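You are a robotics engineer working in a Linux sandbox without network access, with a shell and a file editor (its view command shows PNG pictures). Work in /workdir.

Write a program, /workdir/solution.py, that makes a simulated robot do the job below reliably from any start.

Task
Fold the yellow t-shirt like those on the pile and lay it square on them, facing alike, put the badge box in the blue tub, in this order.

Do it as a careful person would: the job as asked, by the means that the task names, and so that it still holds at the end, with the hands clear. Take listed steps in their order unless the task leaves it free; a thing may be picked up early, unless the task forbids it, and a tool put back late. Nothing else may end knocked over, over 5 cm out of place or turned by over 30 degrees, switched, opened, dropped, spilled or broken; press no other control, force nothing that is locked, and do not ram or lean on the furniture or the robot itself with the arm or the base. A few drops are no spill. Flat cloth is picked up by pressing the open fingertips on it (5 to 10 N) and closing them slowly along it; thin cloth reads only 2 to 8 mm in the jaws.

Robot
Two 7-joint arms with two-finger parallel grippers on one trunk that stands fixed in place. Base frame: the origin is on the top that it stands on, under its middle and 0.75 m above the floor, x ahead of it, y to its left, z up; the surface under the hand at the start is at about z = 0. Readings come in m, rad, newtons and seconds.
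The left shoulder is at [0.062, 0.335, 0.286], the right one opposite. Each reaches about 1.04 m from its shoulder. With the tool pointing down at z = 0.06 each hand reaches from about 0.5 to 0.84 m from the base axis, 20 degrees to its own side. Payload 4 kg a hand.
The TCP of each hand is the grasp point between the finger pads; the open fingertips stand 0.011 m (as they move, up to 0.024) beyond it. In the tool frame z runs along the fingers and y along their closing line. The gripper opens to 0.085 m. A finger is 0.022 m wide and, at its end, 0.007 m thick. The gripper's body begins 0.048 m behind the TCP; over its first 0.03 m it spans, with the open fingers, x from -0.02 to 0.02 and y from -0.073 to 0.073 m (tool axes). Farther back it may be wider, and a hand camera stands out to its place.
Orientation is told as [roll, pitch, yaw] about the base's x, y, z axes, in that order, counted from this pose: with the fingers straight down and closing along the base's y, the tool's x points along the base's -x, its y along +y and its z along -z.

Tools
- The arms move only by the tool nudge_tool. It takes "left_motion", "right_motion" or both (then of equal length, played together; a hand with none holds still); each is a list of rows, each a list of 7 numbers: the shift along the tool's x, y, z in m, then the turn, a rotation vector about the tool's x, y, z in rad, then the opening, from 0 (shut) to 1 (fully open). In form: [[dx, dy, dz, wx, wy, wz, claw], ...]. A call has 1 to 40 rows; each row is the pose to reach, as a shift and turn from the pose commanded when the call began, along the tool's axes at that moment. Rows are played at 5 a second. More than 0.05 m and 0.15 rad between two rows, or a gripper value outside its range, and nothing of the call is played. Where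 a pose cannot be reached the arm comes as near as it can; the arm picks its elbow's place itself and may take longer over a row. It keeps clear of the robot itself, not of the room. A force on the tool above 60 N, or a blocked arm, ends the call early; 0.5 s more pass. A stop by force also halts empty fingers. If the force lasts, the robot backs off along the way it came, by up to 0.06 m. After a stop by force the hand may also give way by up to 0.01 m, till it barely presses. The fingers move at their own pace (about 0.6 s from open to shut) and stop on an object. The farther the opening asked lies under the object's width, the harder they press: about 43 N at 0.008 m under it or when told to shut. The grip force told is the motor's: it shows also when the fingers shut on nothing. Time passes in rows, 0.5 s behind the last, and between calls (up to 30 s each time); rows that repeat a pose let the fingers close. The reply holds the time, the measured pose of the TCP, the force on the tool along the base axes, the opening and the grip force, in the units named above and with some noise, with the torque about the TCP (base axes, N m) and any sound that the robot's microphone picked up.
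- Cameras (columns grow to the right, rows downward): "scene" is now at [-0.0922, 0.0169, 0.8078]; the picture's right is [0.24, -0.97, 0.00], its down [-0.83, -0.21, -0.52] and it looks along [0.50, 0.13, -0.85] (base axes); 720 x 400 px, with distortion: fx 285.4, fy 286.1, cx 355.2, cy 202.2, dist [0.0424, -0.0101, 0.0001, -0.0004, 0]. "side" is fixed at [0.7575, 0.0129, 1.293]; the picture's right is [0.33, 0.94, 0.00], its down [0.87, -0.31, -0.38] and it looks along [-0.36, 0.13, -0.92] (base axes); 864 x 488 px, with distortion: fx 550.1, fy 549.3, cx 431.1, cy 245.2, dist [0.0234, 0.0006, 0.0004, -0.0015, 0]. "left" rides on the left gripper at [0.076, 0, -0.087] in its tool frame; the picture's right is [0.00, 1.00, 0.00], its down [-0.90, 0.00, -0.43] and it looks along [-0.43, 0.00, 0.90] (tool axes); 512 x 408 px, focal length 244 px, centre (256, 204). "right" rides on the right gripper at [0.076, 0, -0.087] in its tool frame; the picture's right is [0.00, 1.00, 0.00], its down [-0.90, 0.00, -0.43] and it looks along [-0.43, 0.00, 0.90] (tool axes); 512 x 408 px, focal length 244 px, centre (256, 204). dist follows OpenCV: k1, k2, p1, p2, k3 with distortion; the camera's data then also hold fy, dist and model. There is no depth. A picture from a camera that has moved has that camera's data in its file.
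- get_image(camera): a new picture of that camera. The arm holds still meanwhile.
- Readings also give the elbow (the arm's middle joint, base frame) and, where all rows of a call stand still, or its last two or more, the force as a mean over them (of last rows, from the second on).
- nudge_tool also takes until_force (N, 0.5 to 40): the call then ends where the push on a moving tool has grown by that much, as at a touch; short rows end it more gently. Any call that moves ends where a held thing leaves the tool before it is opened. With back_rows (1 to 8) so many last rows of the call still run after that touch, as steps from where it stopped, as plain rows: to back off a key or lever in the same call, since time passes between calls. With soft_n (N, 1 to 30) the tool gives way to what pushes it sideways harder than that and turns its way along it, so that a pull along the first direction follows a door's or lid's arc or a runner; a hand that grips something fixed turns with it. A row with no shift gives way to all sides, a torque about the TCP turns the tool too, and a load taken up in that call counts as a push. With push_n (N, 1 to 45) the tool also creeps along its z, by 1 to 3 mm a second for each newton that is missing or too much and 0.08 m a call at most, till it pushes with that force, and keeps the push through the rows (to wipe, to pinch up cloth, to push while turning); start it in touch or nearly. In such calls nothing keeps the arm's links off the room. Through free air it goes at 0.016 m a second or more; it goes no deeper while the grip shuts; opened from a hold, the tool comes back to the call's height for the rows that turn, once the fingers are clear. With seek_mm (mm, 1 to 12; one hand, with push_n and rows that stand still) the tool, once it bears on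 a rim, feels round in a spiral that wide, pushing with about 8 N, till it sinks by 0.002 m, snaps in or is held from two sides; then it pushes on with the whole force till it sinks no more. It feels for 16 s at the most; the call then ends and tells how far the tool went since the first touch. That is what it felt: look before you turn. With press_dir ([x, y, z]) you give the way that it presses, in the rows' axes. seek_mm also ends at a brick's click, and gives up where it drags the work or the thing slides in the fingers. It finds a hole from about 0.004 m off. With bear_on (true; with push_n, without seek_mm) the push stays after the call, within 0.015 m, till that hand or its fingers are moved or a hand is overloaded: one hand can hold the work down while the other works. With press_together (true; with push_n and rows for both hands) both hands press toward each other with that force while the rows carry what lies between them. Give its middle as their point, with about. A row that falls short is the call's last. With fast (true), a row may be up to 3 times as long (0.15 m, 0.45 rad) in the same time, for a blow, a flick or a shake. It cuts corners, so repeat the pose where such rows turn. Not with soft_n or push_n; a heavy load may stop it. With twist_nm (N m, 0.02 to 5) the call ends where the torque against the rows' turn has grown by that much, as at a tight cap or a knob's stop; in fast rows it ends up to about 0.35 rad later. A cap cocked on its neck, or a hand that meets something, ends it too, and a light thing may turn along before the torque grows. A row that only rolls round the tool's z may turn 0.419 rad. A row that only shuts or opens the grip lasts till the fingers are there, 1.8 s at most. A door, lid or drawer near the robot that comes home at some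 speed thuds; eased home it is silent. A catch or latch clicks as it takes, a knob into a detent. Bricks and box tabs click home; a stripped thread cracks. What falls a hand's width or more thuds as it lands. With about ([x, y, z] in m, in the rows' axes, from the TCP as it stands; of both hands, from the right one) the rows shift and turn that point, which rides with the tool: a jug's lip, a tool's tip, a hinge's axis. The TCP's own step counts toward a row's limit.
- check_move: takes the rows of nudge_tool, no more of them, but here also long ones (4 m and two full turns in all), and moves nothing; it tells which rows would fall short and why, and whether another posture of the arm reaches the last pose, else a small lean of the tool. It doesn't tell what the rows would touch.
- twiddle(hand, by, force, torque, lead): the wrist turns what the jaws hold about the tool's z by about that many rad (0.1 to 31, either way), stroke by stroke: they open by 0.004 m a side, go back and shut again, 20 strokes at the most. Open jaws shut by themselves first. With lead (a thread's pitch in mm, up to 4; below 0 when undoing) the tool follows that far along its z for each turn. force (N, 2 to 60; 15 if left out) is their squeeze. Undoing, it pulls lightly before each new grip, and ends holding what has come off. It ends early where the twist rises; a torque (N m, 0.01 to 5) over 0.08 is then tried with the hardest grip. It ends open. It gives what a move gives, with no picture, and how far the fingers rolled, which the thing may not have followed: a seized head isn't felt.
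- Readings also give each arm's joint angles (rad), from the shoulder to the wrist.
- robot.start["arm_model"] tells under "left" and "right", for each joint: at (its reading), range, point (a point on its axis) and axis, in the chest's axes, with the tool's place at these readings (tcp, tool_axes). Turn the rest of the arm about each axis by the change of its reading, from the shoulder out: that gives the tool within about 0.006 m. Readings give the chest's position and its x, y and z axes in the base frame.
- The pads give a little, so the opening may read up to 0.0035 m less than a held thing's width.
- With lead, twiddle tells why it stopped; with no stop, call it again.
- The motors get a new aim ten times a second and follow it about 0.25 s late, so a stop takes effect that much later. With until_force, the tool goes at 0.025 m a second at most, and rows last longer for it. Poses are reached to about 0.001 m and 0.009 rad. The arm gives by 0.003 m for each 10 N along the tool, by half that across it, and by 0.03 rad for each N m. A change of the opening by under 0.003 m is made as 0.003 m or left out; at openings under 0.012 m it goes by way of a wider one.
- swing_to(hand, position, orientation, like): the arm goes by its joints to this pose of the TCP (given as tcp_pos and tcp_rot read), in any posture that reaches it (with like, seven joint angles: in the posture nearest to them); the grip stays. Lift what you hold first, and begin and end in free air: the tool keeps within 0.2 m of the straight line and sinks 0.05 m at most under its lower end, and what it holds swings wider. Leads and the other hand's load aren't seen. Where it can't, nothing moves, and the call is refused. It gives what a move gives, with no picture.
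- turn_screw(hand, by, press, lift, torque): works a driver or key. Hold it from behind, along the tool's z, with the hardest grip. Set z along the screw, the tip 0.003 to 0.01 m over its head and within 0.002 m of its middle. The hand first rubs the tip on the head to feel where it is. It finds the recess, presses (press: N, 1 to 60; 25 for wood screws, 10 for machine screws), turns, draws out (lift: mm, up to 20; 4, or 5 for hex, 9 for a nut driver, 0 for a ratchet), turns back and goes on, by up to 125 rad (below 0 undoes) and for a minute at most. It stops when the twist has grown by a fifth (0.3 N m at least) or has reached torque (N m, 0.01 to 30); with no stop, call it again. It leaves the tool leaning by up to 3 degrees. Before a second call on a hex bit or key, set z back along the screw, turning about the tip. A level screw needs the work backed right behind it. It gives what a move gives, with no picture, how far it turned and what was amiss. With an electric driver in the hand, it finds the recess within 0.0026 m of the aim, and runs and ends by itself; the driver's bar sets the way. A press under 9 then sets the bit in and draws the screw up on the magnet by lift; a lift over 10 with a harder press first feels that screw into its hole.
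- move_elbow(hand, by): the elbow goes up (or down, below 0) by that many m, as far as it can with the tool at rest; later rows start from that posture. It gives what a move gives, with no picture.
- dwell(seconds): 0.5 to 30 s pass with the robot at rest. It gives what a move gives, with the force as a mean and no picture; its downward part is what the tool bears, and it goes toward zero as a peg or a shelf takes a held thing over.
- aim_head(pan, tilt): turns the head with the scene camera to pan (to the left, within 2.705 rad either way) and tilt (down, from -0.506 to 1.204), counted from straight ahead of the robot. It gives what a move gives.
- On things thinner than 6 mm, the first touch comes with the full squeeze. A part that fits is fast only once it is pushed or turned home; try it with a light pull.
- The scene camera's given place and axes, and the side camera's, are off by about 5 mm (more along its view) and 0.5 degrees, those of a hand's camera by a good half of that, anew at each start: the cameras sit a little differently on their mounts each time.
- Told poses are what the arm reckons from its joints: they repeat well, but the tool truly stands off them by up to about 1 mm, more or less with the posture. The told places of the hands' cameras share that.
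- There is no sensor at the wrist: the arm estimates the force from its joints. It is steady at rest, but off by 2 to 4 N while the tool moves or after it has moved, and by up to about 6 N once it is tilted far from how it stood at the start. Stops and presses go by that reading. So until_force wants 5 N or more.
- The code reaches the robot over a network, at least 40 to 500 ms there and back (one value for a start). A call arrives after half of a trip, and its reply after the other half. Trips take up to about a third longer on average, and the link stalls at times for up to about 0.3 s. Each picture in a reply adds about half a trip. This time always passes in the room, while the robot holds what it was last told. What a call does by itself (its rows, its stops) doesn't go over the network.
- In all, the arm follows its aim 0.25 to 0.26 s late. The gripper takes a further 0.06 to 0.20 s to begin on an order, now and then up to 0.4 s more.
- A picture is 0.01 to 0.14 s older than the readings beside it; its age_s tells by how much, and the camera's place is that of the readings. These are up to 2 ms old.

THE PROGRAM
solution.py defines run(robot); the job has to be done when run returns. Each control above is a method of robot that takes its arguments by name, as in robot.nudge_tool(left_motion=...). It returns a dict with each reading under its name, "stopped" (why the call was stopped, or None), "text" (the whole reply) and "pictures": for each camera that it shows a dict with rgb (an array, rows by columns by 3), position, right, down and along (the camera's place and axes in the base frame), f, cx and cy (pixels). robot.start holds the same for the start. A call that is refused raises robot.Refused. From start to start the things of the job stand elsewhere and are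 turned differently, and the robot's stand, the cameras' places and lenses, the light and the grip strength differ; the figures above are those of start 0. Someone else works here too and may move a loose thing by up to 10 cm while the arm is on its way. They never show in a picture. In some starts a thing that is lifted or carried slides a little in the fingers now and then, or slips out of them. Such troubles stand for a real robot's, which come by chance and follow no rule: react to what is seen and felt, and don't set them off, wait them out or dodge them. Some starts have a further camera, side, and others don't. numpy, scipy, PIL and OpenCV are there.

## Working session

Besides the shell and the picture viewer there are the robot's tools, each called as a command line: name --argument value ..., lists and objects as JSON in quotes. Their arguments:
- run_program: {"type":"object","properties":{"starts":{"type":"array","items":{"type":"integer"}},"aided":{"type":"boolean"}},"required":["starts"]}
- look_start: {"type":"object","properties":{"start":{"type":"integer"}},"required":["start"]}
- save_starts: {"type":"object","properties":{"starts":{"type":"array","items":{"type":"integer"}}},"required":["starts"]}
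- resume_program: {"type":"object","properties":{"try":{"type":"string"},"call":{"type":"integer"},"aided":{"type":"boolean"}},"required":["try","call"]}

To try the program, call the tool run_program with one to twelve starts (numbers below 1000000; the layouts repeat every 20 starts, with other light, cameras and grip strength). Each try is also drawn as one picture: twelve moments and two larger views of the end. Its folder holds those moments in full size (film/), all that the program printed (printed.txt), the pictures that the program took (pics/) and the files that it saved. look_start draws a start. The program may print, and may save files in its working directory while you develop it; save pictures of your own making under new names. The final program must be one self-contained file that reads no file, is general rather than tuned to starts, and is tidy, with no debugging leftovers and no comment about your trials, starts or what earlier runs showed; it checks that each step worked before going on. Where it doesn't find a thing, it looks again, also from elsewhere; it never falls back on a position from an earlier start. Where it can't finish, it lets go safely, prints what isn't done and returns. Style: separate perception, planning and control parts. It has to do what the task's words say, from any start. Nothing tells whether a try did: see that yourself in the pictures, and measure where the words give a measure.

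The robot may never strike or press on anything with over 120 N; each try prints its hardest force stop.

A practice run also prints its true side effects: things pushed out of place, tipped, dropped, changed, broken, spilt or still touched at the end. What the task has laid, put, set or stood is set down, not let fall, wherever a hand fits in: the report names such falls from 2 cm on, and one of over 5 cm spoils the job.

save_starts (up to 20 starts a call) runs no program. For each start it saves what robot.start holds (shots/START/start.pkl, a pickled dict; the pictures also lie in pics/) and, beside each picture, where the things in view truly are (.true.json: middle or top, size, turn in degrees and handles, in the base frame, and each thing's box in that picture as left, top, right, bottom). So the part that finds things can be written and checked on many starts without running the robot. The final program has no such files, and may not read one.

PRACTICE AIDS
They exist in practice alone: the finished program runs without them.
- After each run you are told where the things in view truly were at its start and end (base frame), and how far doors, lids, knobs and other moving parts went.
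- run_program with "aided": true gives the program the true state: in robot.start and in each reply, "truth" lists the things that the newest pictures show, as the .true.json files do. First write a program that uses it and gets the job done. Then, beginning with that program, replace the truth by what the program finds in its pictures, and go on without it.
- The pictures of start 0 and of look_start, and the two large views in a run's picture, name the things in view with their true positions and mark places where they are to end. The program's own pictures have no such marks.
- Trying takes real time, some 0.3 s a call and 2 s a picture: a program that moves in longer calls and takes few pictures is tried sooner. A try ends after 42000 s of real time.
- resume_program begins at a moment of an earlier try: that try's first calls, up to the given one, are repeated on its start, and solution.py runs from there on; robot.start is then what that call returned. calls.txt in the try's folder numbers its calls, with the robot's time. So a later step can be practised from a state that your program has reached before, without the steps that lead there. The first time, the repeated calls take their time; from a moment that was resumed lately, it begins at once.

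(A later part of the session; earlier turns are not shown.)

```bash
cd /workdir; cat src/c_planning.py src/d_control.py src/e_desk.py
```

```text
# ================================================================ planning
# A waypoint holds the place of the shut fingertips, the azimuth that the fingers point to, their
# dip below level, their roll, and the gap between the jaws. With no roll the jaws close along a
# level line and the camera is on top or on the far side. Yaw is where the camera's side points
# when the tool is set upright; the jaws close across it.

PINCH_GAP = 0.045
DEEP_PINCH_GAP = 0.07           # gathers a ridge tall enough to take the layer underneath along
EDGE_GRIP = 0.018               # how far inside the cloth's edge a finger's middle is set
COLLAR_GRIPS = ((0.09, 0.04), (0.09, 0.07), (0.09, 0.11), (0.09, 0.16))
ELBOWS_OUT = 40.0               # how far the tools lean apart when one hand is behind the other
HANGING_SKEW = 0.008            # how far the halved shirt's far side hangs toward the collar
LOOP_ROOM = 0.03                # the first flap is laid so much farther out, as its fold stands in a loop
LAY_TURNS = (6.5, -1.5)         # of the hands' line as they lay either flap; the cross fold's loop is the widest
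TRAILING = 35.0                 # how far the tools lean over while they tuck a flap under


def tool_axes(azimuth, dip, roll):
    a, d = np.radians([azimuth, dip])
    z = np.array([np.cos(d) * np.cos(a), np.cos(d) * np.sin(a), -np.sin(d)])
    x = np.array([np.sin(d) * np.cos(a), np.sin(d) * np.sin(a), np.cos(d)])
    return np.stack([x, np.cross(z, x), z], 1) @ Rotation.from_rotvec([0, 0, np.radians(roll)]).as_matrix()


def tip_shortfall(gap):
    """How far the fingertips stand back from their shut place at this gap."""
    return float(np.interp(gap, [0.013, 0.029, 0.042, 0.059, 0.072, 0.085], [0, 0.0004, 0.002, 0.005, 0.0083, 0.013]))


def outward(hand, point):
    return heading(np.asarray(point)[:2] - SHOULDER[hand][:2])


def steepest_dip(hand, point, azimuth, lean=125.0, wish=90.0):
    """The dip nearest to a wish that keeps the wrist in easy reach, and by how much that fails."""
    dips = np.arange(90 - lean, 90.1 + min(lean, 35), 0.5)
    d = np.radians(dips)
    fingers = np.c_[np.outer(np.cos(d), direction(azimuth)), -np.sin(d)]
    wrists = np.asarray(point) - WRIST_TO_TIP * fingers - SHOULDER[hand]
    reach = np.linalg.norm(wrists, axis=1)
    level = np.linalg.norm(wrists[:, :2], axis=1)
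    at_wrist = np.arccos(np.clip((reach ** 2 + FOREARM ** 2 - UPPER_ARM ** 2) / (2 * reach * FOREARM), -1, 1))
    slope = np.arctan2(wrists[:, 2], level) - at_wrist
    forearms = np.c_[wrists[:, :2] * (np.cos(slope) / level)[:, None], np.sin(slope)]
    bend = np.degrees(np.arccos(np.clip((forearms * fingers).sum(1), -1, 1)))
    excess = (np.maximum(np.maximum(reach - WRIST_REACH[1], WRIST_REACH[0] - reach), 0)
              + 0.0035 * np.maximum(bend - WRIST_BEND, 0))
    best = np.argmin(excess * 1e5 + abs(dips - wish))
    return float(dips[best]), float(excess[best])


def upright(hand, point, yaw=None, gap=0.0, aside=0.0):
    """The waypoint at a point with the tool as upright as the arm allows.

    With `aside`, up to 1, the tool leans toward the arm's own side, to leave room for the other arm.
    """
    azimuth = outward(hand, point)
    azimuth += aside * (-90 * SIDE[hand] - azimuth) / 2
    roll = 0.0 if yaw is None else np.clip(azimuth - yaw, -WRIST_ROLL, WRIST_ROLL)
    return np.array([*point, azimuth, steepest_dip(hand, point, azimuth, wish=90 - aside * ELBOWS_OUT)[0], roll, gap])


def shifted(waypoint, by=(0, 0, 0), gap=None):
    return np.r_[waypoint[:3] + by, waypoint[3:6], waypoint[6] if gap is None else gap]


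def leaning(waypoint, azimuth, lean, share):
    """The waypoint with its fingers turned some share of the way to a lean toward an azimuth."""
    if not share:
        return waypoint
    level = (1 - share) * tool_axes(*waypoint[3:6])[:2, 2] + share * np.sin(np.radians(lean)) * direction(azimuth)
    return np.r_[waypoint[:3], heading(level), np.degrees(np.arccos(norm(level))),
                 waypoint[5] + heading(level) - waypoint[3], waypoint[6]]


def easy_yaw(hand, point, yaw, turn=0.0):
    """Of a yaw and its opposite, the one that needs less roll halfway through a coming turn."""
    easiest = outward(hand, point) - turn / 2
    return easiest + wrap(yaw - easiest, 180)


def viewpoint(hand, point, height, yaw=None):
    """The waypoint at a height from which a hand's camera has a point of the table in full sight."""
    def miss(spot):
        waypoint = upright(hand, at_height(spot, height), yaw)
        axes = tool_axes(*waypoint[3:6])
        camera, sight = waypoint[:3] + axes @ CAMERA, axes @ SIGHT
        cramped = max(0.29 - norm(spot - SHOULDER[hand][:2]), 0)
        return norm(point - (camera - sight * camera[2] / sight[2])[:2]) + 10 * cramped

    best = np.asarray(point, float)
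    for step in (0.08, 0.08, 0.04, 0.02, 0.01):
        best = min(best + grid((-step, -step), (1.5 * step, 1.5 * step), step).reshape(-1, 2), key=miss)
    return upright(hand, at_height(best, height), yaw, OPEN)


def touching(hand, point, yaw, gap):
    """The waypoint with both open fingertips just on a level point, as near to a yaw as reach allows."""
    for turn in sorted(range(-90, 91, 10), key=abs):
        azimuth = easy_yaw(hand, point, yaw + turn)
        dip, excess = steepest_dip(hand, point, azimuth, lean=25.0)
        if excess < 0.008:
            fingers = tool_axes(azimuth, dip, 0)[:, 2]
            edge = (0, 0, FINGER_WIDTH / 2 * abs(np.cos(np.radians(dip))))
            return np.array([*(point + tip_shortfall(gap) * fingers + edge), azimuth, dip, azimuth - yaw - turn, gap])
    raise Trouble('a spot on the table is out of reach')


def resample(keys, rows, calm):
    """One key a row along straight legs. `calm` rows are averaged, so hanging cloth does not swing."""
    times = np.r_[0, np.cumsum(rows)]
    count = max(1, int(np.ceil(times[-1] - 1e-6)))
    track = np.array([np.interp(np.linspace(0, times[-1], count + 1)[1:], times, column) for column in keys.T]).T
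    padded = np.vstack([keys[:1]] * (calm - 1) + [track] + [keys[-1:]] * (calm - 1))
    return np.array([padded[i:i + calm].mean(0) for i in range(count + calm - 1)])


class Hold:
    """Two hands that keep a line of cloth taut.

    A stance is the line's middle and its heading from the right hand to the left one. A fifth number,
    up to 1, makes the fingers point to the left of that line. `twist` is each tool's yaw from the heading.
    """

    def __init__(self, waypoints):
        left, right = waypoints['left'], waypoints['right']
        self.stance = np.r_[(left[:3] + right[:3]) / 2, wrap(heading(left - right) - 90) + 90]
        self.span = norm((left - right)[:2])
        self.twist = {hand: waypoints[hand][3] - waypoints[hand][5] - self.stance[3] for hand in HANDS}

    def waypoints(self, stance):
        *middle, line, trail = np.r_[stance, 0][:5]
        half = np.r_[direction(line), 0] * self.span / 2
        aside = direction(line)[0] ** 2 * min(middle[2] / 0.3, 1)
        return {hand: leaning(upright(hand, middle + SIDE[hand] * half, line + self.twist[hand], 0.0, aside),
                              line + 90, TRAILING, trail) for hand in HANDS}

    def tracks(self, stances, speed, calm):
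        keys = np.array([np.r_[stance, 0][:5] for stance in (self.stance, *stances)])
        steps = np.diff(keys, axis=0)
        travel = np.linalg.norm(steps[:, :3], axis=1) + abs(np.radians(steps[:, 3])) * max(self.span / 2, 0.25)
        rows = [self.waypoints(stance) for stance in resample(keys, travel / (speed * ROW_TIME) + 1e-6, calm)]
        return {hand: np.array([row[hand] for row in rows]) for hand in HANDS}


def parked(hand):
    return upright(hand, (0.42, 0.6 * SIDE[hand], 0.4), gap=OPEN)


def overhead(hand, point):
    """The waypoint high over a point, moved out from the shoulder as far as the arm needs."""
    offset = point[:2] - SHOULDER[hand][:2]
    return upright(hand, at_height(SHOULDER[hand][:2] + max(norm(offset), 0.38) * unit(offset), 0.6))


def hanging_pose(hand, z):
    """Where one hand holds the shirt up, in sight of the head and in reach of the other hand."""
    point, azimuth = (0.60, 0.08 * SIDE[hand], z), -45.0 * SIDE[hand]
    return np.array([*point, azimuth, steepest_dip(hand, point, azimuth)[0], 0.0, 0.0])


def reaching_in(hand, point, back, gap):
    """The level pose, camera down and some way back from a point, in which a hand takes hanging cloth."""
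    azimuth = -65.0 * SIDE[hand]
    return np.array([*(point - back * np.r_[direction(azimuth), 0]), azimuth, 0.0, -180.0 * SIDE[hand], gap])


def wheel(start, end, riser):
    """Legs that turn the line between two grips over, without slack or strain; `riser` goes up."""
    sinker = OTHER[riser]
    lines = [pose[riser][:3] - pose[sinker][:3] for pose in (start, end)]
    angles = [np.arctan2(line[1] * SIDE[riser], -line[2]) for line in lines]
    legs = []
    for share in np.linspace(0, 1, 5)[1:]:
        leg = {hand: start[hand] + share * (end[hand] - start[hand]) for hand in HANDS}
        middle = (leg[riser][:3] + leg[sinker][:3]) / 2
        angle = np.interp(share, (0, 1), angles)
        half = np.interp(share, (0, 1), [norm(line[1:]) / 2 for line in lines])
        for hand, sign in ((riser, 1), (sinker, -1)):
            leg[hand][1:3] = middle[1:] + sign * half * np.array([np.sin(angle) * SIDE[riser], -np.cos(angle)])
            leg[hand][4] = min(leg[hand][4], steepest_dip(hand, leg[hand][:3], leg[hand][3])[0])
        legs.append(leg)
    return legs


def shoulder_spots(cloth, place):
    """Where to pinch the shoulders: as far apart as their edges lie flat and free."""
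    spots = []
    for side in (1, -1):
        edge = top_edge(side * np.arange(0.1, 0.23, 0.005))
        flat = edge[np.cumprod(abs(cloth.distance(place.world(edge))) < 0.008 + 0.04 * abs(edge[:, 0])) > 0]
        u = side * max(abs(flat[:, 0]).max(initial=0) - 0.035, 0.11)
        spots.append(cloth.edge(place.world(top_edge(u)), -place.axes[1], 0.02)
                     + (EDGE_GRIP + PINCH_GAP / 2) * place.axes[1])
    return spots


def collar_spots(cloth, place):
    """The hand that takes the shirt beside its collar, from where it unfurls best, and the spots to try."""
    hand = 'left' if place.world(COLLAR_GRIPS[0])[1] > 0.36 else 'right'
    spots = place.world(np.multiply(COLLAR_GRIPS, (-SIDE[hand], 1)))
    return hand, spots[cloth.distance(spots) < -0.01]


def seam_spots(cloth, place, v):
    """Where to pinch the side seams at some v."""
    return [cloth.edge(place.world((side * HALF_WIDTH, v)), side * place.axes[0], 0.09) - side * EDGE_GRIP * place.axes[0]
            for side in (1, -1)]


def fold_line_pinches(spots, goal):
    """For each hand its spot and yaw, to gather a ridge along the line between two spots.

    `goal` is the heading that the hold is going to have.
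    """
    right, left = sorted(spots, key=lambda spot: spot[1])
    line = heading(left - right)
    return {hand: (spot, easy_yaw(hand, spot, line, goal - line)) for hand, spot in (('left', left), ('right', right))}


def zigzag(pile, grips):
    """Stances that let the half-folded shirt down on the pile with both sides tucked under.

    `grips` are the two pinches in the shirt's own coordinates. The long side hangs lowest: its sleeve
    lands first and is laid out to the pile's edge, then the hands come back over it.
    """
    target = collar_place(pile)
    u, v = np.mean(grips, 0) - (DEEP_PINCH_GAP / 2, 0)      # of the cloth at the fingertips
    fold = pile.size[1] / 2 + LOOP_ROOM
    landing, hanging = HALF_SPAN - 2 * fold, u + HALF_SPAN
    path = [(landing, hanging + 0.05, 0), (landing, hanging + 0.02, 0), (0.004 - fold, u + fold - 0.008, 0),
            (0.0, u, 1), (u - 0.01, 0.03, 1), (u, 0.022, 1)]
    return [np.r_[target.world((across, v + HANGING_SKEW * (1 - back))), pile.top + height,
                  wrap(pile.angle - 90) + 90 + LAY_TURNS[back], back] for across, height, back in path]

# ================================================================ control

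ELBOW_UP = (0.3, 0.0, 1.5, 0.0, 1.3, 0.0)               # angles of all joints but the first, in rad
REACHING_IN = (-0.6, 0.6, 0.1, 2.0, -1.4, 1.7, -0.5)    # those of an arm whose hand points level and inward
CLOTH_GAPS = (0.0003, 0.03)                             # what shut jaws read with cloth in them


class Rig:
    """Both arms and the head, driven through waypoints."""

    def __init__(self, robot):
        self.robot = robot
        self.state = robot.start
        self.now = {}
        for hand in HANDS:
            self.now[hand] = np.array([0, 0, 0, 0, 90, 180, min(self.gap(hand), OPEN)], float)
            self._adopt_measured(hand)

    def _order(self, control, **arguments):
        try:
            self.state = control(**arguments)
        except self.robot.Refused as refusal:
            raise Trouble(f'the robot refused a move ({refusal})') from refusal

    def gap(self, hand):
        return float(self.state[hand + '_width'])

    def holds_cloth(self, hand):
        return self.now[hand][6] == 0 and CLOTH_GAPS[0] < self.gap(hand) < CLOTH_GAPS[1]

    def force(self, hand):
        return np.array(self.state[hand + '_force'], float)

    def tip(self, hand):
        return self.now[hand][:3].copy()

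    def _measured(self, hand):
        axes = Rotation.from_euler('xyz', self.state[hand + '_tcp_rot']).as_matrix() @ FINGERS_DOWN
        return np.array(self.state[hand + '_tcp_pos']) + TIP * axes[:, 2], axes

    def _adopt_measured(self, hand):
        tip, axes = self._measured(hand)
        guess = self.now[hand][3:6].copy()

        def misfit(angles):
            return np.r_[Rotation.from_matrix(axes.T @ tool_axes(*angles)).as_rotvec(), 5e-4 * (angles - guess)]

        self.now[hand] = np.r_[tip, least_squares(misfit, guess).x, self.now[hand][6]]

    def swing(self, hand, waypoint, posture):
        """Go to a waypoint by the joints, into the posture nearest to seven joint angles."""
        axes = tool_axes(*waypoint[3:6])
        self._order(self.robot.swing_to, hand=hand, position=(waypoint[:3] - TIP * axes[:, 2]).tolist(),
                    orientation=Rotation.from_matrix(axes @ FINGERS_DOWN).as_euler('xyz').tolist(), like=list(posture))
        self.now[hand] = np.r_[waypoint[:6], self.now[hand][6]]
        self._adopt_measured(hand)

    def unwind(self, hand, waypoint):
        """Swing to a waypoint with the elbow up, or to one near it if the robot finds no way there."""
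        for shift in ((0, 0, 0), (0, 0, -0.06), (-0.06, 0, -0.03), (-0.03, -0.08, -0.03)):
            goal = upright(hand, waypoint[:3] + shift)
            try:
                return self.swing(hand, goal, (-float(np.radians(goal[3])) * SIDE[hand], *ELBOW_UP))
            except Trouble as trouble:
                print(f'Trying again: {trouble}.')
        raise Trouble(f'the {hand} arm cannot be unwound')

    def turn_level(self, hand, waypoint):
< truncated lines 304-361 >
... **options):
        """Play legs in turn. A leg maps hands to waypoints and may set its 'speed' and least 'rows'."""
        hands = [hand for hand in HANDS if any(hand in leg for leg in legs)]
        keys, rows = [np.array([self.now[hand] for hand in hands])], []
        for leg in legs:
            keys.append(np.array([leg.get(hand, last) for hand, last in zip(hands, keys[-1])]))
            step = keys[-1] - keys[-2]
            turn = abs(np.c_[step[:, 3:6], step[:, 3] - step[:, 5]]).max()
            travel = np.linalg.norm(step[:, :3], axis=1).max() / (leg.get('speed', speed) * ROW_TIME)
            rows.append(np.ceil(max(leg.get('rows', 1), travel, turn / 16) - 1e-6))
        track = resample(np.reshape(keys, (len(keys), -1)), rows, calm)
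        return self.play({hand: track[:, 7 * i:7 * i + 7] for i, hand in enumerate(hands)}, **options)

    def move(self, *legs, **options):
        if not self.try_move(*legs, **options):
            raise Trouble('an arm did not get to its place')

    def hop(self, goals, *legs, clearance=0.11):
        """Go to waypoints by way of a safe height, then play further legs."""
        def raised(waypoints):
            return {hand: shifted(waypoints[hand], (0, 0, max(clearance - waypoints[hand][2], 0))) for hand in goals}

        route = [leg for leg, end in ((raised(self.now), self.now), (raised(goals), goals))
                 if any(end[hand][2] < clearance - 0.005 for hand in goals)]
        self.move(*route, goals, *legs)

    def carry(self, hold, *stances, speed=0.3, calm=6):
        """Take a two-handed hold through stances, easing in from the tools' present poses."""
        tracks = hold.tracks(stances, speed, calm)
        for hand, track in tracks.items():
            fade = np.linspace(1, 0, min(len(track), 8) + 1)[1:, None]
            track[:len(fade), :6] += fade * (self.now[hand] - hold.waypoints(hold.stance)[hand])[:6]
        hold.stance = np.array(stances[-1], float)
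        for _ in range(3):
            if self.play(tracks):
                return
            if not all(self.holds_cloth(hand) and norm(self.force(hand)) < 15 for hand in HANDS):
                break
            reached = sum(np.linalg.norm(tracks[hand][:, :3] - self.tip(hand), axis=1) for hand in HANDS).argmin()
            tracks = {hand: track[min(reached + 1, len(track) - 1):] for hand, track in tracks.items()}
        if max(norm(track[-1, :3] - self.tip(hand)) for hand, track in tracks.items()) > 0.03:
            raise Trouble('the hands did not get to their place with the shirt')

    def tauten(self, hold, span):
        """Lift a hold that is too narrow, and widen it to a span or till the cloth between the hands pulls."""
        if span - hold.span < 0.008:
            return
        self.carry(hold, hold.stance + (0, 0, 0.04, 0), calm=1)
        step = np.r_[direction(hold.stance[3]), 0] * (span - hold.span) / 2
        arrived = self.try_move({hand: shifted(self.now[hand], SIDE[hand] * step) for hand in HANDS},
                                speed=0.02, until_force=5)
        hold.span = norm(self.tip('left') - self.tip('right')) - (0 if arrived else 0.005)

    def withdraw(self):
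        """Take the open hands up and aside."""
        self.hop({hand: upright(hand, (0.42, 0.35 * SIDE[hand], 0.35), gap=OPEN) for hand in HANDS})

    def _limbs(self, camera):
        """Capsules round the parts of the arms that may stand in a camera's way."""
        limbs = []
        for hand in HANDS:
            if hand != camera:
                tip, axes = self._measured(hand)
                elbow, wrist = np.array(self.state[hand + '_elbow']), tip - WRIST_TO_TIP * axes[:, 2]
                palm = tip - 0.11 * axes[:, 2]
                limbs += [(at_height(SHOULDER[hand], 0), SHOULDER[hand], 0.06), (SHOULDER[hand], elbow, 0.075),
                          (elbow, wrist, 0.07), (wrist, palm, 0.06), (palm, palm + 0.08 * axes[:, 0], 0.06),
                          (palm, tip - 0.02 * axes[:, 2], 0.04 + self.gap(hand) / 2)]
        return limbs

    def look(self, camera):
        picture = self.robot.get_image(camera=camera)['pictures'][camera]
        return View(picture, self._limbs(camera), self.gap(camera) if camera in HANDS else None)

    def aim_head(self, point):
        offset = np.asarray(point, float) - HEAD
        self._order(self.robot.aim_head, pan=float(np.arctan2(offset[1], offset[0])),
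                    tilt=float(np.arctan2(-offset[2], norm(offset[:2]))))


# ================================================================ the job: the rigid things

LEFT_ZONE = np.array([[0.1, 0.3], [0.76, 0.94]])    # where the pile, the box and the tub are sought
RIGHT_ZONE = np.array([[0.2, -0.45], [0.6, 0.05]])  # where the basket's middle is sought
BASKET_ASIDE = -0.375           # y of the basket's middle while the shirt is spread out
PILE_NEAR = 0.325               # y of the pile's middle where both hands reach over it
FREE_UP_TO = 0.40               # y up to which the table is needed for the shirt
OTHER_LOOKS = (((0.0, 0.0), 0.0), ((0.03, -0.06), 0.08), ((-0.06, 0.05), 0.08), ((0.0, -0.12), 0.14))


class Desk:
    """Finds the rigid things, makes room among them, puts them back and moves the box."""

    def __init__(self, rig):
        self.rig = rig
        self.pile = self.basket = self.box = self.tray = self.tub = None
        self.homes = {}
        self.ink = None                 # the print on the pile's topmost shirt
        self.shirt_end = TABLE[0, 1]    # y up to which yellow cloth is not the pile's

    # ---------------------------------------------------------------- finding

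    def search(self, hand, name, point, height, finder, yaw=0.0):
        for shift, rise in OTHER_LOOKS:
            self.rig.hop({hand: viewpoint(hand, np.add(point, shift), height + rise, yaw)})
            found = finder(self.rig.look(hand))
            if found is not None:
                return found
        raise Trouble(f'the {name} is not to be seen')

    def find_pile(self, near, top):
        zone = (np.maximum(near - (0.3, 0.25), (0.0, self.shirt_end)), np.minimum(near + (0.3, 0.25), TABLE[1] + 0.02))
        self.pile = self.search('left', 'pile', near, 0.4, lambda view: find_pile(view, zone, top), 90.0)
        return self.pile

    def find_basket(self):
        middle = RIGHT_ZONE.mean(0)
        self.basket = self.search('right', 'basket', self.basket.origin if self.basket else middle, 0.42,
                                  lambda view: find_rim(view, BASKET, middle, 0.25, np.arange(-40, 41, 2)))
        return self.basket

    def find_small_thing(self, name, last, colour, size, foot):
        """Find the box or the tub from close by; if it is not known yet, from afar first."""
        def finder(view):
            return find_block(view, colour, size, foot, LEFT_ZONE)

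        last = last or self.search('left', name, LEFT_ZONE.mean(0) + (0.17, 0), 0.36, finder)
        return self.search('left', name, last.origin, 0.2, finder)

    def find_box(self):
        self.box = self.find_small_thing('badge box', self.box, is_red, BOX, FLOOR_THICKNESS)
        return self.box

    def find_tub(self):
        self.tub = self.find_small_thing('blue tub', self.tub, is_blue, TUB, 0.0)
        return self.tub

    def find_tray(self):
        near = (self.tray or self.box).origin
        self.tray = self.search('left', 'tray', near, 0.22,
                                lambda view: find_rim(view, TRAY, near, 0.11, np.arange(-90, 90, 4)))
        return self.tray

    def survey(self):
        """Find everything, and feel how high the pile is."""
        self.rig.unwind('right', viewpoint('right', RIGHT_ZONE.mean(0), 0.42))
        self.rig.unwind('left', viewpoint('left', LEFT_ZONE.mean(0) + (0.17, 0), 0.36))
        self.rig.aim_head((0.55, 0.085, 0.07))
        self.find_tub()
        self.find_box()
        self.find_tray()
        pile = self.find_pile(LEFT_ZONE.mean(0) + (-0.04, 0.1), 0.04)
        above = upright('left', at_height(pile.origin, pile.top + 0.04), 0.0)
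        self.rig.hop({'left': above})
        self.rig.try_move({'left': shifted(above, (0, 0, -0.07))}, speed=0.025, until_force=6)
        self.homes['pile'] = self.find_pile(pile.origin, self.rig.tip('left')[2]).origin.copy()
        self.ink = read_print(self.rig.look('left'), self.pile)

    # ---------------------------------------------------------------- sliding

    def push(self, hand, x, start, end, z, yaw):
        """Push along y with both open fingertips."""
        down, there = (upright(hand, (x, y, z - tip_shortfall(OPEN)), yaw, OPEN) for y in (start, end))
        back = shifted(there, (0, 0.012 * np.sign(start - end), 0))
        self.rig.hop({hand: shifted(down, (0, 0, 0.08))}, clearance=0.18)
        self.rig.try_move({hand: down}, speed=0.025, until_force=8)
        if self.rig.tip(hand)[2] < down[2] + 0.003:
            self.rig.move({hand: down}, {hand: there, 'speed': 0.1}, {hand: back}, {hand: shifted(back, (0, 0, 0.18))})

    def slide_basket(self, y):
        """Push the basket's left wall from outside or inside till its middle is at y."""
        for _ in range(4):
            basket = self.find_basket()
            self.homes.setdefault('basket', basket.origin.copy())
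            if abs(basket.origin[1] - y) < 0.022:
                return
            side = np.sign(basket.origin[1] - y)
            wall = basket.origin[1] + BASKET[1] / 2
            end = y + BASKET[1] / 2 + side * (FINGER_WIDTH / 2 + 0.002)
            self.push('right', basket.origin[0], wall + side * 0.035, end, 0.016, 90.0)
            basket.origin[1] = y
        raise Trouble('the basket does not slide')

    def slide_board(self, y):
        """Push the board under the pile till its middle is at y."""
        for _ in range(4):
            x, now = self.find_pile(self.pile.origin, self.pile.top).origin
            if abs(now - y) < 0.035:
                return
            side = np.sign(now - y)
            edge = side * (BOARD[1] + FINGER_WIDTH) / 2
            self.push('left', x, now + edge + side * 0.025, y + edge, 0.0015, 90.0 * side)
            self.pile.origin[1] += y - now
        raise Trouble('the board does not slide')

    def send_board_home(self):
        if abs(self.pile.origin[1] - self.homes['pile'][1]) > 0.05:
            self.slide_board(self.homes['pile'][1])

    def slide_tray(self, goal):
        """Drag the tray to a point by the box that stands in it."""
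        for _ in range(4):
            tray = self.find_tray()
            self.homes.setdefault('tray', tray.origin.copy())
            if norm(tray.origin - goal) < 0.015:
                return
            self.grip_box()
            if not tray.covers(self.box.origin, -0.02):
                self.set_box_down(tray)
            grip = self.rig.now['left']
            play = 0.011 * unit(goal - tray.origin)
            ends = [upright('left', at_height(point, grip[2]), grip[3] - grip[5], grip[6]) for point in (goal + play, goal)]
            self.rig.move(*({'left': end} for end in ends), speed=0.06)
            self.let_box_go()
            tray.origin, self.box.origin = goal, goal
        raise Trouble('the tray does not slide')

    def make_room(self):
        corners = np.vstack([self.tray.corners(), self.box.corners()])
        board_end = Block(*self.pile.origin, self.pile.angle, BOARD).corners()[:, 0].max()
        if corners[:, 0].min() < board_end + 0.01 or corners[:, 1].min() < FREE_UP_TO:
            extent = np.ptp(self.tray.corners(), axis=0) / 2
            self.slide_tray(np.array([max(self.tray.origin[0], board_end + 0.025 + extent[0]),
                                      self.tub.corners()[:, 1].min() - 0.012 - extent[1]]))
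        self.slide_basket(BASKET_ASIDE)

    def put_back(self):
        self.rig.withdraw()
        self.slide_board(self.homes['pile'][1])
        self.slide_basket(self.homes['basket'][1])
        if 'tray' in self.homes:
            self.slide_tray(self.homes['tray'])

    def let_go(self):
        """Stand the box on whatever is under it, if it is in the hand, and lift the hands."""
        if self.holds_box():
            self.rig.try_move({'left': shifted(self.rig.now['left'], (0, 0, -0.07))}, speed=0.02, until_force=6)
            self.let_box_go()
        self.rig.withdraw()

    # ---------------------------------------------------------------- the box

    def holds_box(self):
        gap = self.rig.gap('left')
        return abs(gap - BOX[1]) < 0.007 and self.rig.state['left_grip_force'] > 5

    def grip_box(self):
        for _ in range(5):
            box = self.find_box()
            yaw = easy_yaw('left', box.origin, box.angle)
            above, down = (upright('left', at_height(box.origin, z), yaw, OPEN) for z in (box.top + 0.02, 0.014))
            self.rig.hop({'left': above})
            again = find_block(self.rig.look('left'), is_red, BOX, FLOOR_THICKNESS, LEFT_ZONE)
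            if again is None or norm(again.origin - box.origin) > 0.01:
                continue
            if self.rig.try_move({'left': down}, speed=0.025, until_force=8):
                self.rig.move({'left': shifted(down, gap=BOX[1] - 0.004), 'rows': 4}, {'rows': 2})
                if self.holds_box():
                    return
            self.let_box_go()
        raise Trouble('the badge box cannot be gripped')

    def set_box_down(self, vessel):
        """Carry the box low over the rims and lower it into the tray or the tub till it stands."""
        grip = self.rig.now['left'].copy()
        over = upright('left', at_height(vessel.origin, grip[2] + TUB[2] + 0.008),
                       easy_yaw('left', vessel.origin, vessel.angle), grip[6])
        self.rig.move({'left': shifted(grip, (0, 0, over[2] - grip[2]))}, {'left': over}, speed=0.12)
        if not self.holds_box():
            raise Trouble('the badge box slipped out')
        self.rig.try_move({'left': shifted(over, (0, 0, grip[2] - over[2] - 0.008))}, speed=0.02, until_force=6)
        if self.rig.tip('left')[2] > grip[2] + 0.02:
            self.rig.hop({'left': shifted(grip, (0, 0, 0.01))}, {'left': grip, 'speed': 0.03}, clearance=over[2])
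            raise Trouble('the badge box did not go in')
        self.box.origin = vessel.origin.copy()

    def let_box_go(self):
        loose = shifted(self.rig.now['left'], gap=max(self.rig.gap('left'), BOX[1] + 0.014))
        self.rig.move({'left': loose}, {'rows': 2}, {'left': shifted(loose, (0, 0, 0.09)), 'speed': 0.15})

    def put_box_in_tub(self):
        for _ in range(4):
            tub = self.find_tub()
            if tub.covers(self.find_box().origin, -0.015):
                return
            self.grip_box()
            try:
                self.set_box_down(tub)
            except Trouble as trouble:
                print(f'Trying again: {trouble}.')
            self.let_box_go()
        raise Trouble('the badge box does not stay in the tub')
```

```bash
cd /workdir; cat src/f_shirt.py
```

```text
# ================================================================ the job: the shirt

PINCH_FORCE = 8.0
DIAGONAL = 0.705                # a shirt that hangs this long is held by two opposite corners
LOWEST_REACH = 0.18             # z under which a level hand's camera would meet the basket
TIP_GUESSES = ((0.03, 0.01), (0.035, 0.06), (0.035, -0.035), (0.05, 0.03))     # rise and depth
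SPREAD_Y, HALVED_X = 0.045, 0.48    # where the middle line of the flat and of the halved shirt lies
# (x, z) of the shoulders: the shirt hangs beyond the table and is drawn over its edge, which flattens it.
SPREADING = ((0.77, 0.51), (0.36, 0.14), (0.16, 0.14), (0.15, 0.015))
# (y, z) of the cross fold: both layers are drawn straight while only their ends touch, and then laid down.
HALVING = ((-0.225, 0.41), (-0.205, 0.35), (-0.163, 0.28), (0.0, 0.25), (0.175, 0.025), (0.2, 0.01))
SIDE_FOLD_SLACK = 0.012         # what a side fold's rounding takes up
CROSS_FOLD_SLACK = 0.008        # what the cross fold's rounding adds to the length
HEM_GRIP = 0.055                # how far from the hem it is pinched together with the chest
NEAR_COLLAR = (0.088, 0.122)    # v of that pinch; farther down, the collar would droop
FOLD_GRIP = 0.012               # how far from the cross fold's edge it is pinched
RELIEF_LOOKS = ((0.0, 0.025), (-0.06, -0.01), (0.0, -0.05), (0.06, -0.01))
MOST_STEPS = 32
LAST_FRESH_START = 18           # after so many steps the shirt is left on the pile as it lies


class Folder:
    """Spreads the shirt out, folds it and lays it on the pile."""

    def __init__(self, rig, desk):
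        self.rig, self.desk = rig, desk
        self.tried = []
        self.steps = 0
        self.was_over_pile = self.neat = False

    # ---------------------------------------------------------------- gripping

    def require(self, *hands):
        if not all(self.rig.holds_cloth(hand) for hand in hands):
            raise Trouble('the shirt is not in the fingers')

    def pinch(self, spots, height=0.0, gap=PINCH_GAP):
        """Press the open fingertips on flat cloth and close them along it. Spots: hand -> (point, yaw)."""
        down = {hand: touching(hand, at_height(point, height + 0.004), yaw, gap)
                for hand, (point, yaw) in spots.items()}
        self.rig.hop({hand: shifted(down[hand], (0, 0, 0.04)) for hand in down}, {**down, 'speed': 0.1})
        closing = np.r_[gap, np.linspace(gap, 0.007, int(gap / 0.025) + 2), 0]
        for gaps in (closing, (0, 0)):
            tracks = {hand: np.array([shifted(self.rig.now[hand], gap=step) for step in gaps]) for hand in down}
            if self.rig.play(tracks, push_n=PINCH_FORCE):
                break
        self.require(*down)

    def release(self, *hands):
        """Open the fingers; near the table, draw them out along their length."""
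        loose = {hand: shifted(self.rig.now[hand], gap=min(self.rig.gap(hand) + 0.035, OPEN)) for hand in hands}
        lifted = {hand: shifted(there, -0.11 * (there[2] < 0.2) * tool_axes(*there[3:6])[:, 2]) for hand, there in loose.items()}
        self.rig.try_move(loose, {'rows': 1}, lifted, speed=0.25)

    def put_down(self):
        """Lower whatever the hands hold to the table's middle and let go of it."""
        hands = [hand for hand in HANDS if self.rig.holds_cloth(hand)]
        if hands:
            spots = {hand: (0.45, -0.02 + 0.12 * SIDE[hand] * (len(hands) - 1)) for hand in hands}
            high = max(0.4 if len(hands) > 1 else 0.65, *(self.rig.tip(hand)[2] for hand in hands))
            for hand in set(HANDS) - set(hands):
                self.release(hand)
                self.rig.try_move({hand: upright(hand, (0.42, 0.45 * SIDE[hand], 0.35), gap=OPEN)})
            self.rig.try_move(*({hand: upright(hand, (*spots[hand], z)) for hand in hands} for z in (high, 0.05)))
        self.release(*HANDS)

    # ---------------------------------------------------------------- looking

    def survey(self):
        """Look at the table with both hands and the head, and again from elsewhere if no cloth shows."""
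        for shift, rise in OTHER_LOOKS:
            self.rig.settle({hand: viewpoint(hand, np.add((0.43, y), shift), 0.42 + rise, 90.0 * SIDE[hand])
                             for hand, y in (('left', 0.31), ('right', -0.07))})
            cloth = Cloth([self.rig.look(camera) for camera in (*HANDS, 'scene')], self.desk.pile)
            if cloth.area:
                break
        return cloth

    def look_closely(self, middle, yaw):
        """See half of the shirt in one picture."""
        self.rig.settle({'left': upright('left', (0.46, 0.45, 0.42), gap=OPEN),
                         'right': viewpoint('right', middle, 0.41, easy_yaw('right', middle, yaw))})
        return Cloth([self.rig.look('right')], self.desk.pile)

    def look_at_pile(self):
        """Views of the pile from places side by side."""
        self.rig.hop({'right': upright('right', (0.42, -0.2, 0.35), gap=OPEN)})
        middle, views = viewpoint('left', self.desk.pile.origin, 0.4, 90.0), []
        for shift in RELIEF_LOOKS:
            self.rig.hop({'left': shifted(middle, (*shift, 0))})
            views.append(self.rig.look('left'))
        return views

    # ---------------------------------------------------------------- from a heap to two corners

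    def pick_up(self, cloth):
        """Take the heap by a fold on its top; give the hand that has it."""
        rig = self.rig
        hand = 'left' if cloth.thickest_spot()[1] > 0.15 else 'right'
        rig.hop({OTHER[hand]: parked(OTHER[hand]), hand: viewpoint(hand, cloth.thickest_spot(), 0.33)})
        spot = Cloth([rig.look(hand)], self.desk.pile, 0.05).thickest_spot()
        for z in (0.085, 0.055, 0.03) if cloth.area < 0.12 else ():
            down = upright(hand, at_height(spot, z), gap=0.06)
            rig.try_move({hand: shifted(down, (0, 0, 0.08))}, {hand: down}, {hand: shifted(down, gap=0)}, speed=0.3)
            if rig.holds_cloth(hand):
                return hand
        self.pinch({hand: (spot, outward(hand, spot))})
        return hand

    def pick_up_by_collar(self, cloth, place, height):
        """Take the shirt beside its collar, or anywhere if no cloth lies there; give the hand that has it."""
        hand, spots = collar_spots(cloth, place)
        if not len(spots):
            return self.pick_up(cloth)
        self.rig.hop({OTHER[hand]: parked(OTHER[hand])})
        untried, yaw = iter(spots), easy_yaw(hand, spots[0], place.angle + 90)
        persist(lambda: self.pinch({hand: (next(untried), yaw)}, height), lambda: self.release(hand), len(spots))
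        return hand

    def hang_up(self, holder, height):
        """Raise the shirt clear of the table, which is then cleared, and make the other hand ready."""
        rig, taker = self.rig, OTHER[holder]
        rig.move({holder: overhead(holder, rig.tip(holder))}, {holder: hanging_pose(holder, height)}, speed=0.35, calm=6)
        self.require(holder)
        if holder == 'right':
            self.desk.send_board_home()
        rig.turn_level(taker, reaching_in(taker, (0.6, 0.1 * SIDE[taker], 0.35), 0.2, OPEN))

    def find_tip(self, holder, rise, depth):
        """Bring the free hand's camera level with the lowest lobe; give its place once it is still."""
        rig, taker, last = self.rig, OTHER[holder], None
        for _ in range(8):
            self.require(holder)
            head = rig.look('scene')
            hanging = hanging_cloth(head, rig.tip(holder), self.desk.pile)
            if not len(hanging):
                continue
            rough = lowest_part(hanging, 0.02)
            height = max(rough[2] + 0.02, LOWEST_REACH)
            if abs(height - rig.tip(taker)[2]) > 0.07:
                rig.move({taker: reaching_in(taker, at_height(rig.tip(holder), height), 0.17, OPEN)})
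                continue
            tip = hanging_tip(rig.look(taker), head, rig.tip(holder), self.desk.pile, rise, depth)
            if tip is not None and last is not None and norm(tip - last) < 0.025:
                return (tip + last) / 2
            last = tip
        if last is None:
            raise Trouble('the end of the hanging shirt is not to be seen')
        return last

    def take_tip(self, holder):
        """Grip the lowest lobe of the hanging shirt with the free hand."""
        rig, taker = self.rig, OTHER[holder]
        for rise, depth in TIP_GUESSES:
            tip = self.find_tip(holder, rise, depth)
            there = reaching_in(taker, tip, -0.02, OPEN)
            rig.try_move({taker: reaching_in(taker, tip, 0.08, OPEN)}, {taker: there, 'speed': 0.2},
                         {taker: shifted(there, gap=0)})
            if rig.holds_cloth(taker):
                return
            rig.move({taker: reaching_in(taker, at_height(rig.tip(holder), tip[2]), 0.17, OPEN)})
        raise Trouble('the end of the hanging shirt cannot be gripped')

    def hand_over(self, holder):
        """Raise the lower grip over the upper one, which then lets go."""
        rig, riser = self.rig, OTHER[holder]
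        length = norm(rig.tip(holder) - rig.tip(riser)) - 0.03
        top = hanging_pose(riser, 0.97)
        below = top[:3] + length * np.array([0, 0.2 * SIDE[holder], -0.98])
        end = {riser: top, holder: reaching_in(holder, below, 0.0, 0.0)}
        rig.move(*wheel(rig.now, end, riser), speed=0.35, calm=5)
        rig.move({holder: shifted(end[holder], gap=OPEN)}, {'rows': 2},
                 {holder: reaching_in(holder, below, 0.15, OPEN)},
                 {holder: reaching_in(holder, at_height(top, 0.26), 0.17, OPEN)})

    def take_corners(self, holder):
        """Regrip by the lowest point till the hands have two opposite corners, and hold them level.

        The hand that held the shirt first also takes the last corner, which decides the face that is laid down.
        """
        rig = self.rig
        for regrips in range(6):
            self.take_tip(holder)
            length = norm(rig.tip('left') - rig.tip('right'))
            if regrips % 2 and length > DIAGONAL - 0.012 * (regrips - 1):
                break
            self.hand_over(holder)
            holder = OTHER[holder]
        else:
            raise Trouble('the shirt does not unfurl')
        end = {hand: upright(hand, (0.70, 0.155 + SIDE[hand] * length / 2, 0.55), 90.0 * SIDE[hand]) for hand in HANDS}
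        rig.move(*wheel(rig.now, end, OTHER[holder]), speed=0.35, calm=5)
        self.require(*HANDS)

    def lay_doubled(self, cloth, place, height=0.0):
        """Take the shirt by two corners and lay it doubled along that diagonal, which bares the shoulders."""
        holder = self.pick_up_by_collar(cloth, place, height) if place else self.pick_up(cloth)
        self.hang_up(holder, 0.97 if place else 0.85)
        self.tried.clear()
        self.take_corners(holder)
        self.rig.carry(Hold(self.rig.now), (0.73, 0.155, 0.5, 90), (0.215, 0.155, 0.015, 90), calm=3)
        self.release(*HANDS)

    # ---------------------------------------------------------------- spreading and folding

    def spread(self, cloth, place):
        """Lift the shirt by its shoulders and lay it out on its other face, with the hem away from the robot."""
        rig = self.rig
        self.pinch(fold_line_pinches(shoulder_spots(cloth, place), 90))
        hold = Hold(rig.now)
        x, start, _, line = hold.stance
        y = SPREAD_Y + (hold.stance[:2] - place.origin) @ direction(line)
        rig.carry(hold, (max(x, 0.48), (start + y) / 2, 0.3, (line + 90) / 2), (0.62, y, 0.64, 90), (0.78, y, 0.61, 90))
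        self.require(*HANDS)
        rig.carry(hold, *((x, y, z, 90) for x, z in SPREADING), calm=3)
        self.release(*HANDS)

    def fold_in_half(self):
        """Lift the spread shirt by both side seams, turn its chest to the right and lay it down chest up."""
        rig, high = self.rig, HALVING[0][1]
        cloth = self.look_closely(np.array([0.5, SPREAD_Y]), 0.0)
        place = cloth.find_hem()
        if not place or not cloth.shows_ink():
            raise Trouble('the shirt does not lie spread out with its print up')
        spots = seam_spots(cloth, place, self.desk.pile.size[0] - CROSS_FOLD_SLACK)
        span = 2 * (HALF_WIDTH - EDGE_GRIP)
        if not 0.82 < norm(spots[1] - spots[0]) / span < 1.1:
            raise Trouble('the shirt does not lie flat')
        self.pinch(fold_line_pinches(spots, 180))
        hold = Hold(rig.now)
        x, y, _, line = hold.stance
        rig.tauten(hold, span - 0.004)
        rig.carry(hold, (x, y, 0.2, line), (x, y, high, line), (HALVED_X, -0.05, high, 180), (HALVED_X, *HALVING[0], 180))
        self.require(*HANDS)
        rig.carry(hold, *((HALVED_X, y, z, 180) for y, z in HALVING[1:]), speed=0.25, calm=3)
        self.release(*HANDS)

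    def lay_on_pile(self, cloth, place):
        """Pinch both layers along one side fold and let the shirt down on the pile in a zigzag."""
        rig, pile = self.rig, self.desk.pile
        u = pile.size[1] / 2 + SIDE_FOLD_SLACK
        misfits = fold_misfits(cloth, place, pile.size[0])
        fold = pile.size[0] + misfits[1]
        grips = np.array([(u, np.clip(2 * fold - SHIRT_LENGTH + HEM_GRIP, *NEAR_COLLAR)), (u, fold - FOLD_GRIP)])
        self.pinch(fold_line_pinches(place.world(grips), pile.angle), gap=DEEP_PINCH_GAP)
        hold = Hold(rig.now)
        x, y, _, line = hold.stance
        stances = zigzag(pile, grips - (0, misfits.mean() / 2))
        self.was_over_pile = True
        rig.carry(hold, (x - 0.05, y, 0.2, line), (x - 0.12, y, stances[0][2], line), stances[0], speed=0.25)
        self.require(*HANDS)
        rig.carry(hold, *stances[1:], speed=0.2, calm=2)
        self.release(*HANDS)

    # ---------------------------------------------------------------- the whole fold

    def check_on_pile(self):
        """Tell whether the shirt stays on the pile; if it does not lie square, begin it anew."""
        desk, pile = self.desk, self.desk.pile
        views = self.look_at_pile()
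        cloth = Cloth(views[:1], None, pile.top + FOLDED_HEIGHT)
        place = cloth.find_print(desk.ink)
        self.neat = bool(place) and lies_square(Relief(views, pile), place, pile)
        if self.neat or self.steps > LAST_FRESH_START:
            desk.pile = Block(*pile.origin, pile.angle, pile.size + (0, 0, FOLDED_HEIGHT))
            return True
        print('Trying again: the shirt does not lie square.')
        self.lay_doubled(cloth, place or collar_place(pile), pile.top)
        return False

    def next_step(self):
        """Do what the shirt, as it lies, needs next; tell whether it is then on the pile."""
        desk = self.desk
        whole = self.survey()
        if self.was_over_pile and whole.area < 0.015:
            return self.check_on_pile()
        if not whole.area:
            raise Trouble('the shirt is not to be seen')
        place = whole.find_print(desk.ink)
        if place:
            cloth = self.look_closely(place.world((0, 0.22)), place.angle + 90)
            place = cloth.find_print(desk.ink)
        if place and is_halved(cloth, place, desk.pile) and self.may_try('lay on pile'):
            desk.shirt_end = whole.points[whole.mask][:, 1].max() + 0.012
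            desk.slide_board(max(PILE_NEAR, desk.shirt_end + BOARD[1] / 2))
            desk.shirt_end = TABLE[0, 1]
            self.lay_on_pile(cloth, place)
            return self.check_on_pile()
        desk.send_board_home()
        neck = None if place else whole.find_neck()
        if neck and self.may_try('spread'):
            self.spread(whole, neck)
            self.fold_in_half()
        else:
            self.lay_doubled(whole, place if self.may_try('take by the collar') else None)
        return False

    def may_try(self, step):
        """Allow each step three times since the shirt was last shaken out."""
        self.tried.append(step)
        return self.tried.count(step) <= 3

    def fold(self):
        while self.steps < MOST_STEPS:
            self.steps += 1
            try:
                if self.next_step():
                    return
            except Trouble as trouble:
                print(f'Trying again: {trouble}.')
                self.put_down()
        raise Trouble('the shirt could not be folded')


# ================================================================ the job

def run(robot):
    rig = Rig(robot)
    desk = Desk(rig)
    folder = Folder(rig, desk)
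    to_do = [('find the things', lambda: persist(desk.survey, rig.withdraw)),
             ('make room', lambda: persist(desk.make_room, desk.let_go)),
             ('fold the shirt onto the pile', folder.fold),
             ('put the moved things back', lambda: persist(desk.put_back, desk.let_go)),
             ('put the badge box in the tub', lambda: persist(desk.put_box_in_tub, desk.let_go)),
             ('take the hands away', rig.withdraw)]
    for index, (_, step) in enumerate(to_do):
        try:
            step()
        except Trouble as trouble:
            print(f'Giving up: {trouble}. Not done: ' + ', '.join(name for name, _ in to_do[index:]) + '.')
            return
    print('The badge box is in the tub, and the shirt is on the pile'
          + ('.' if folder.neat else ', but not done neatly.'))
```

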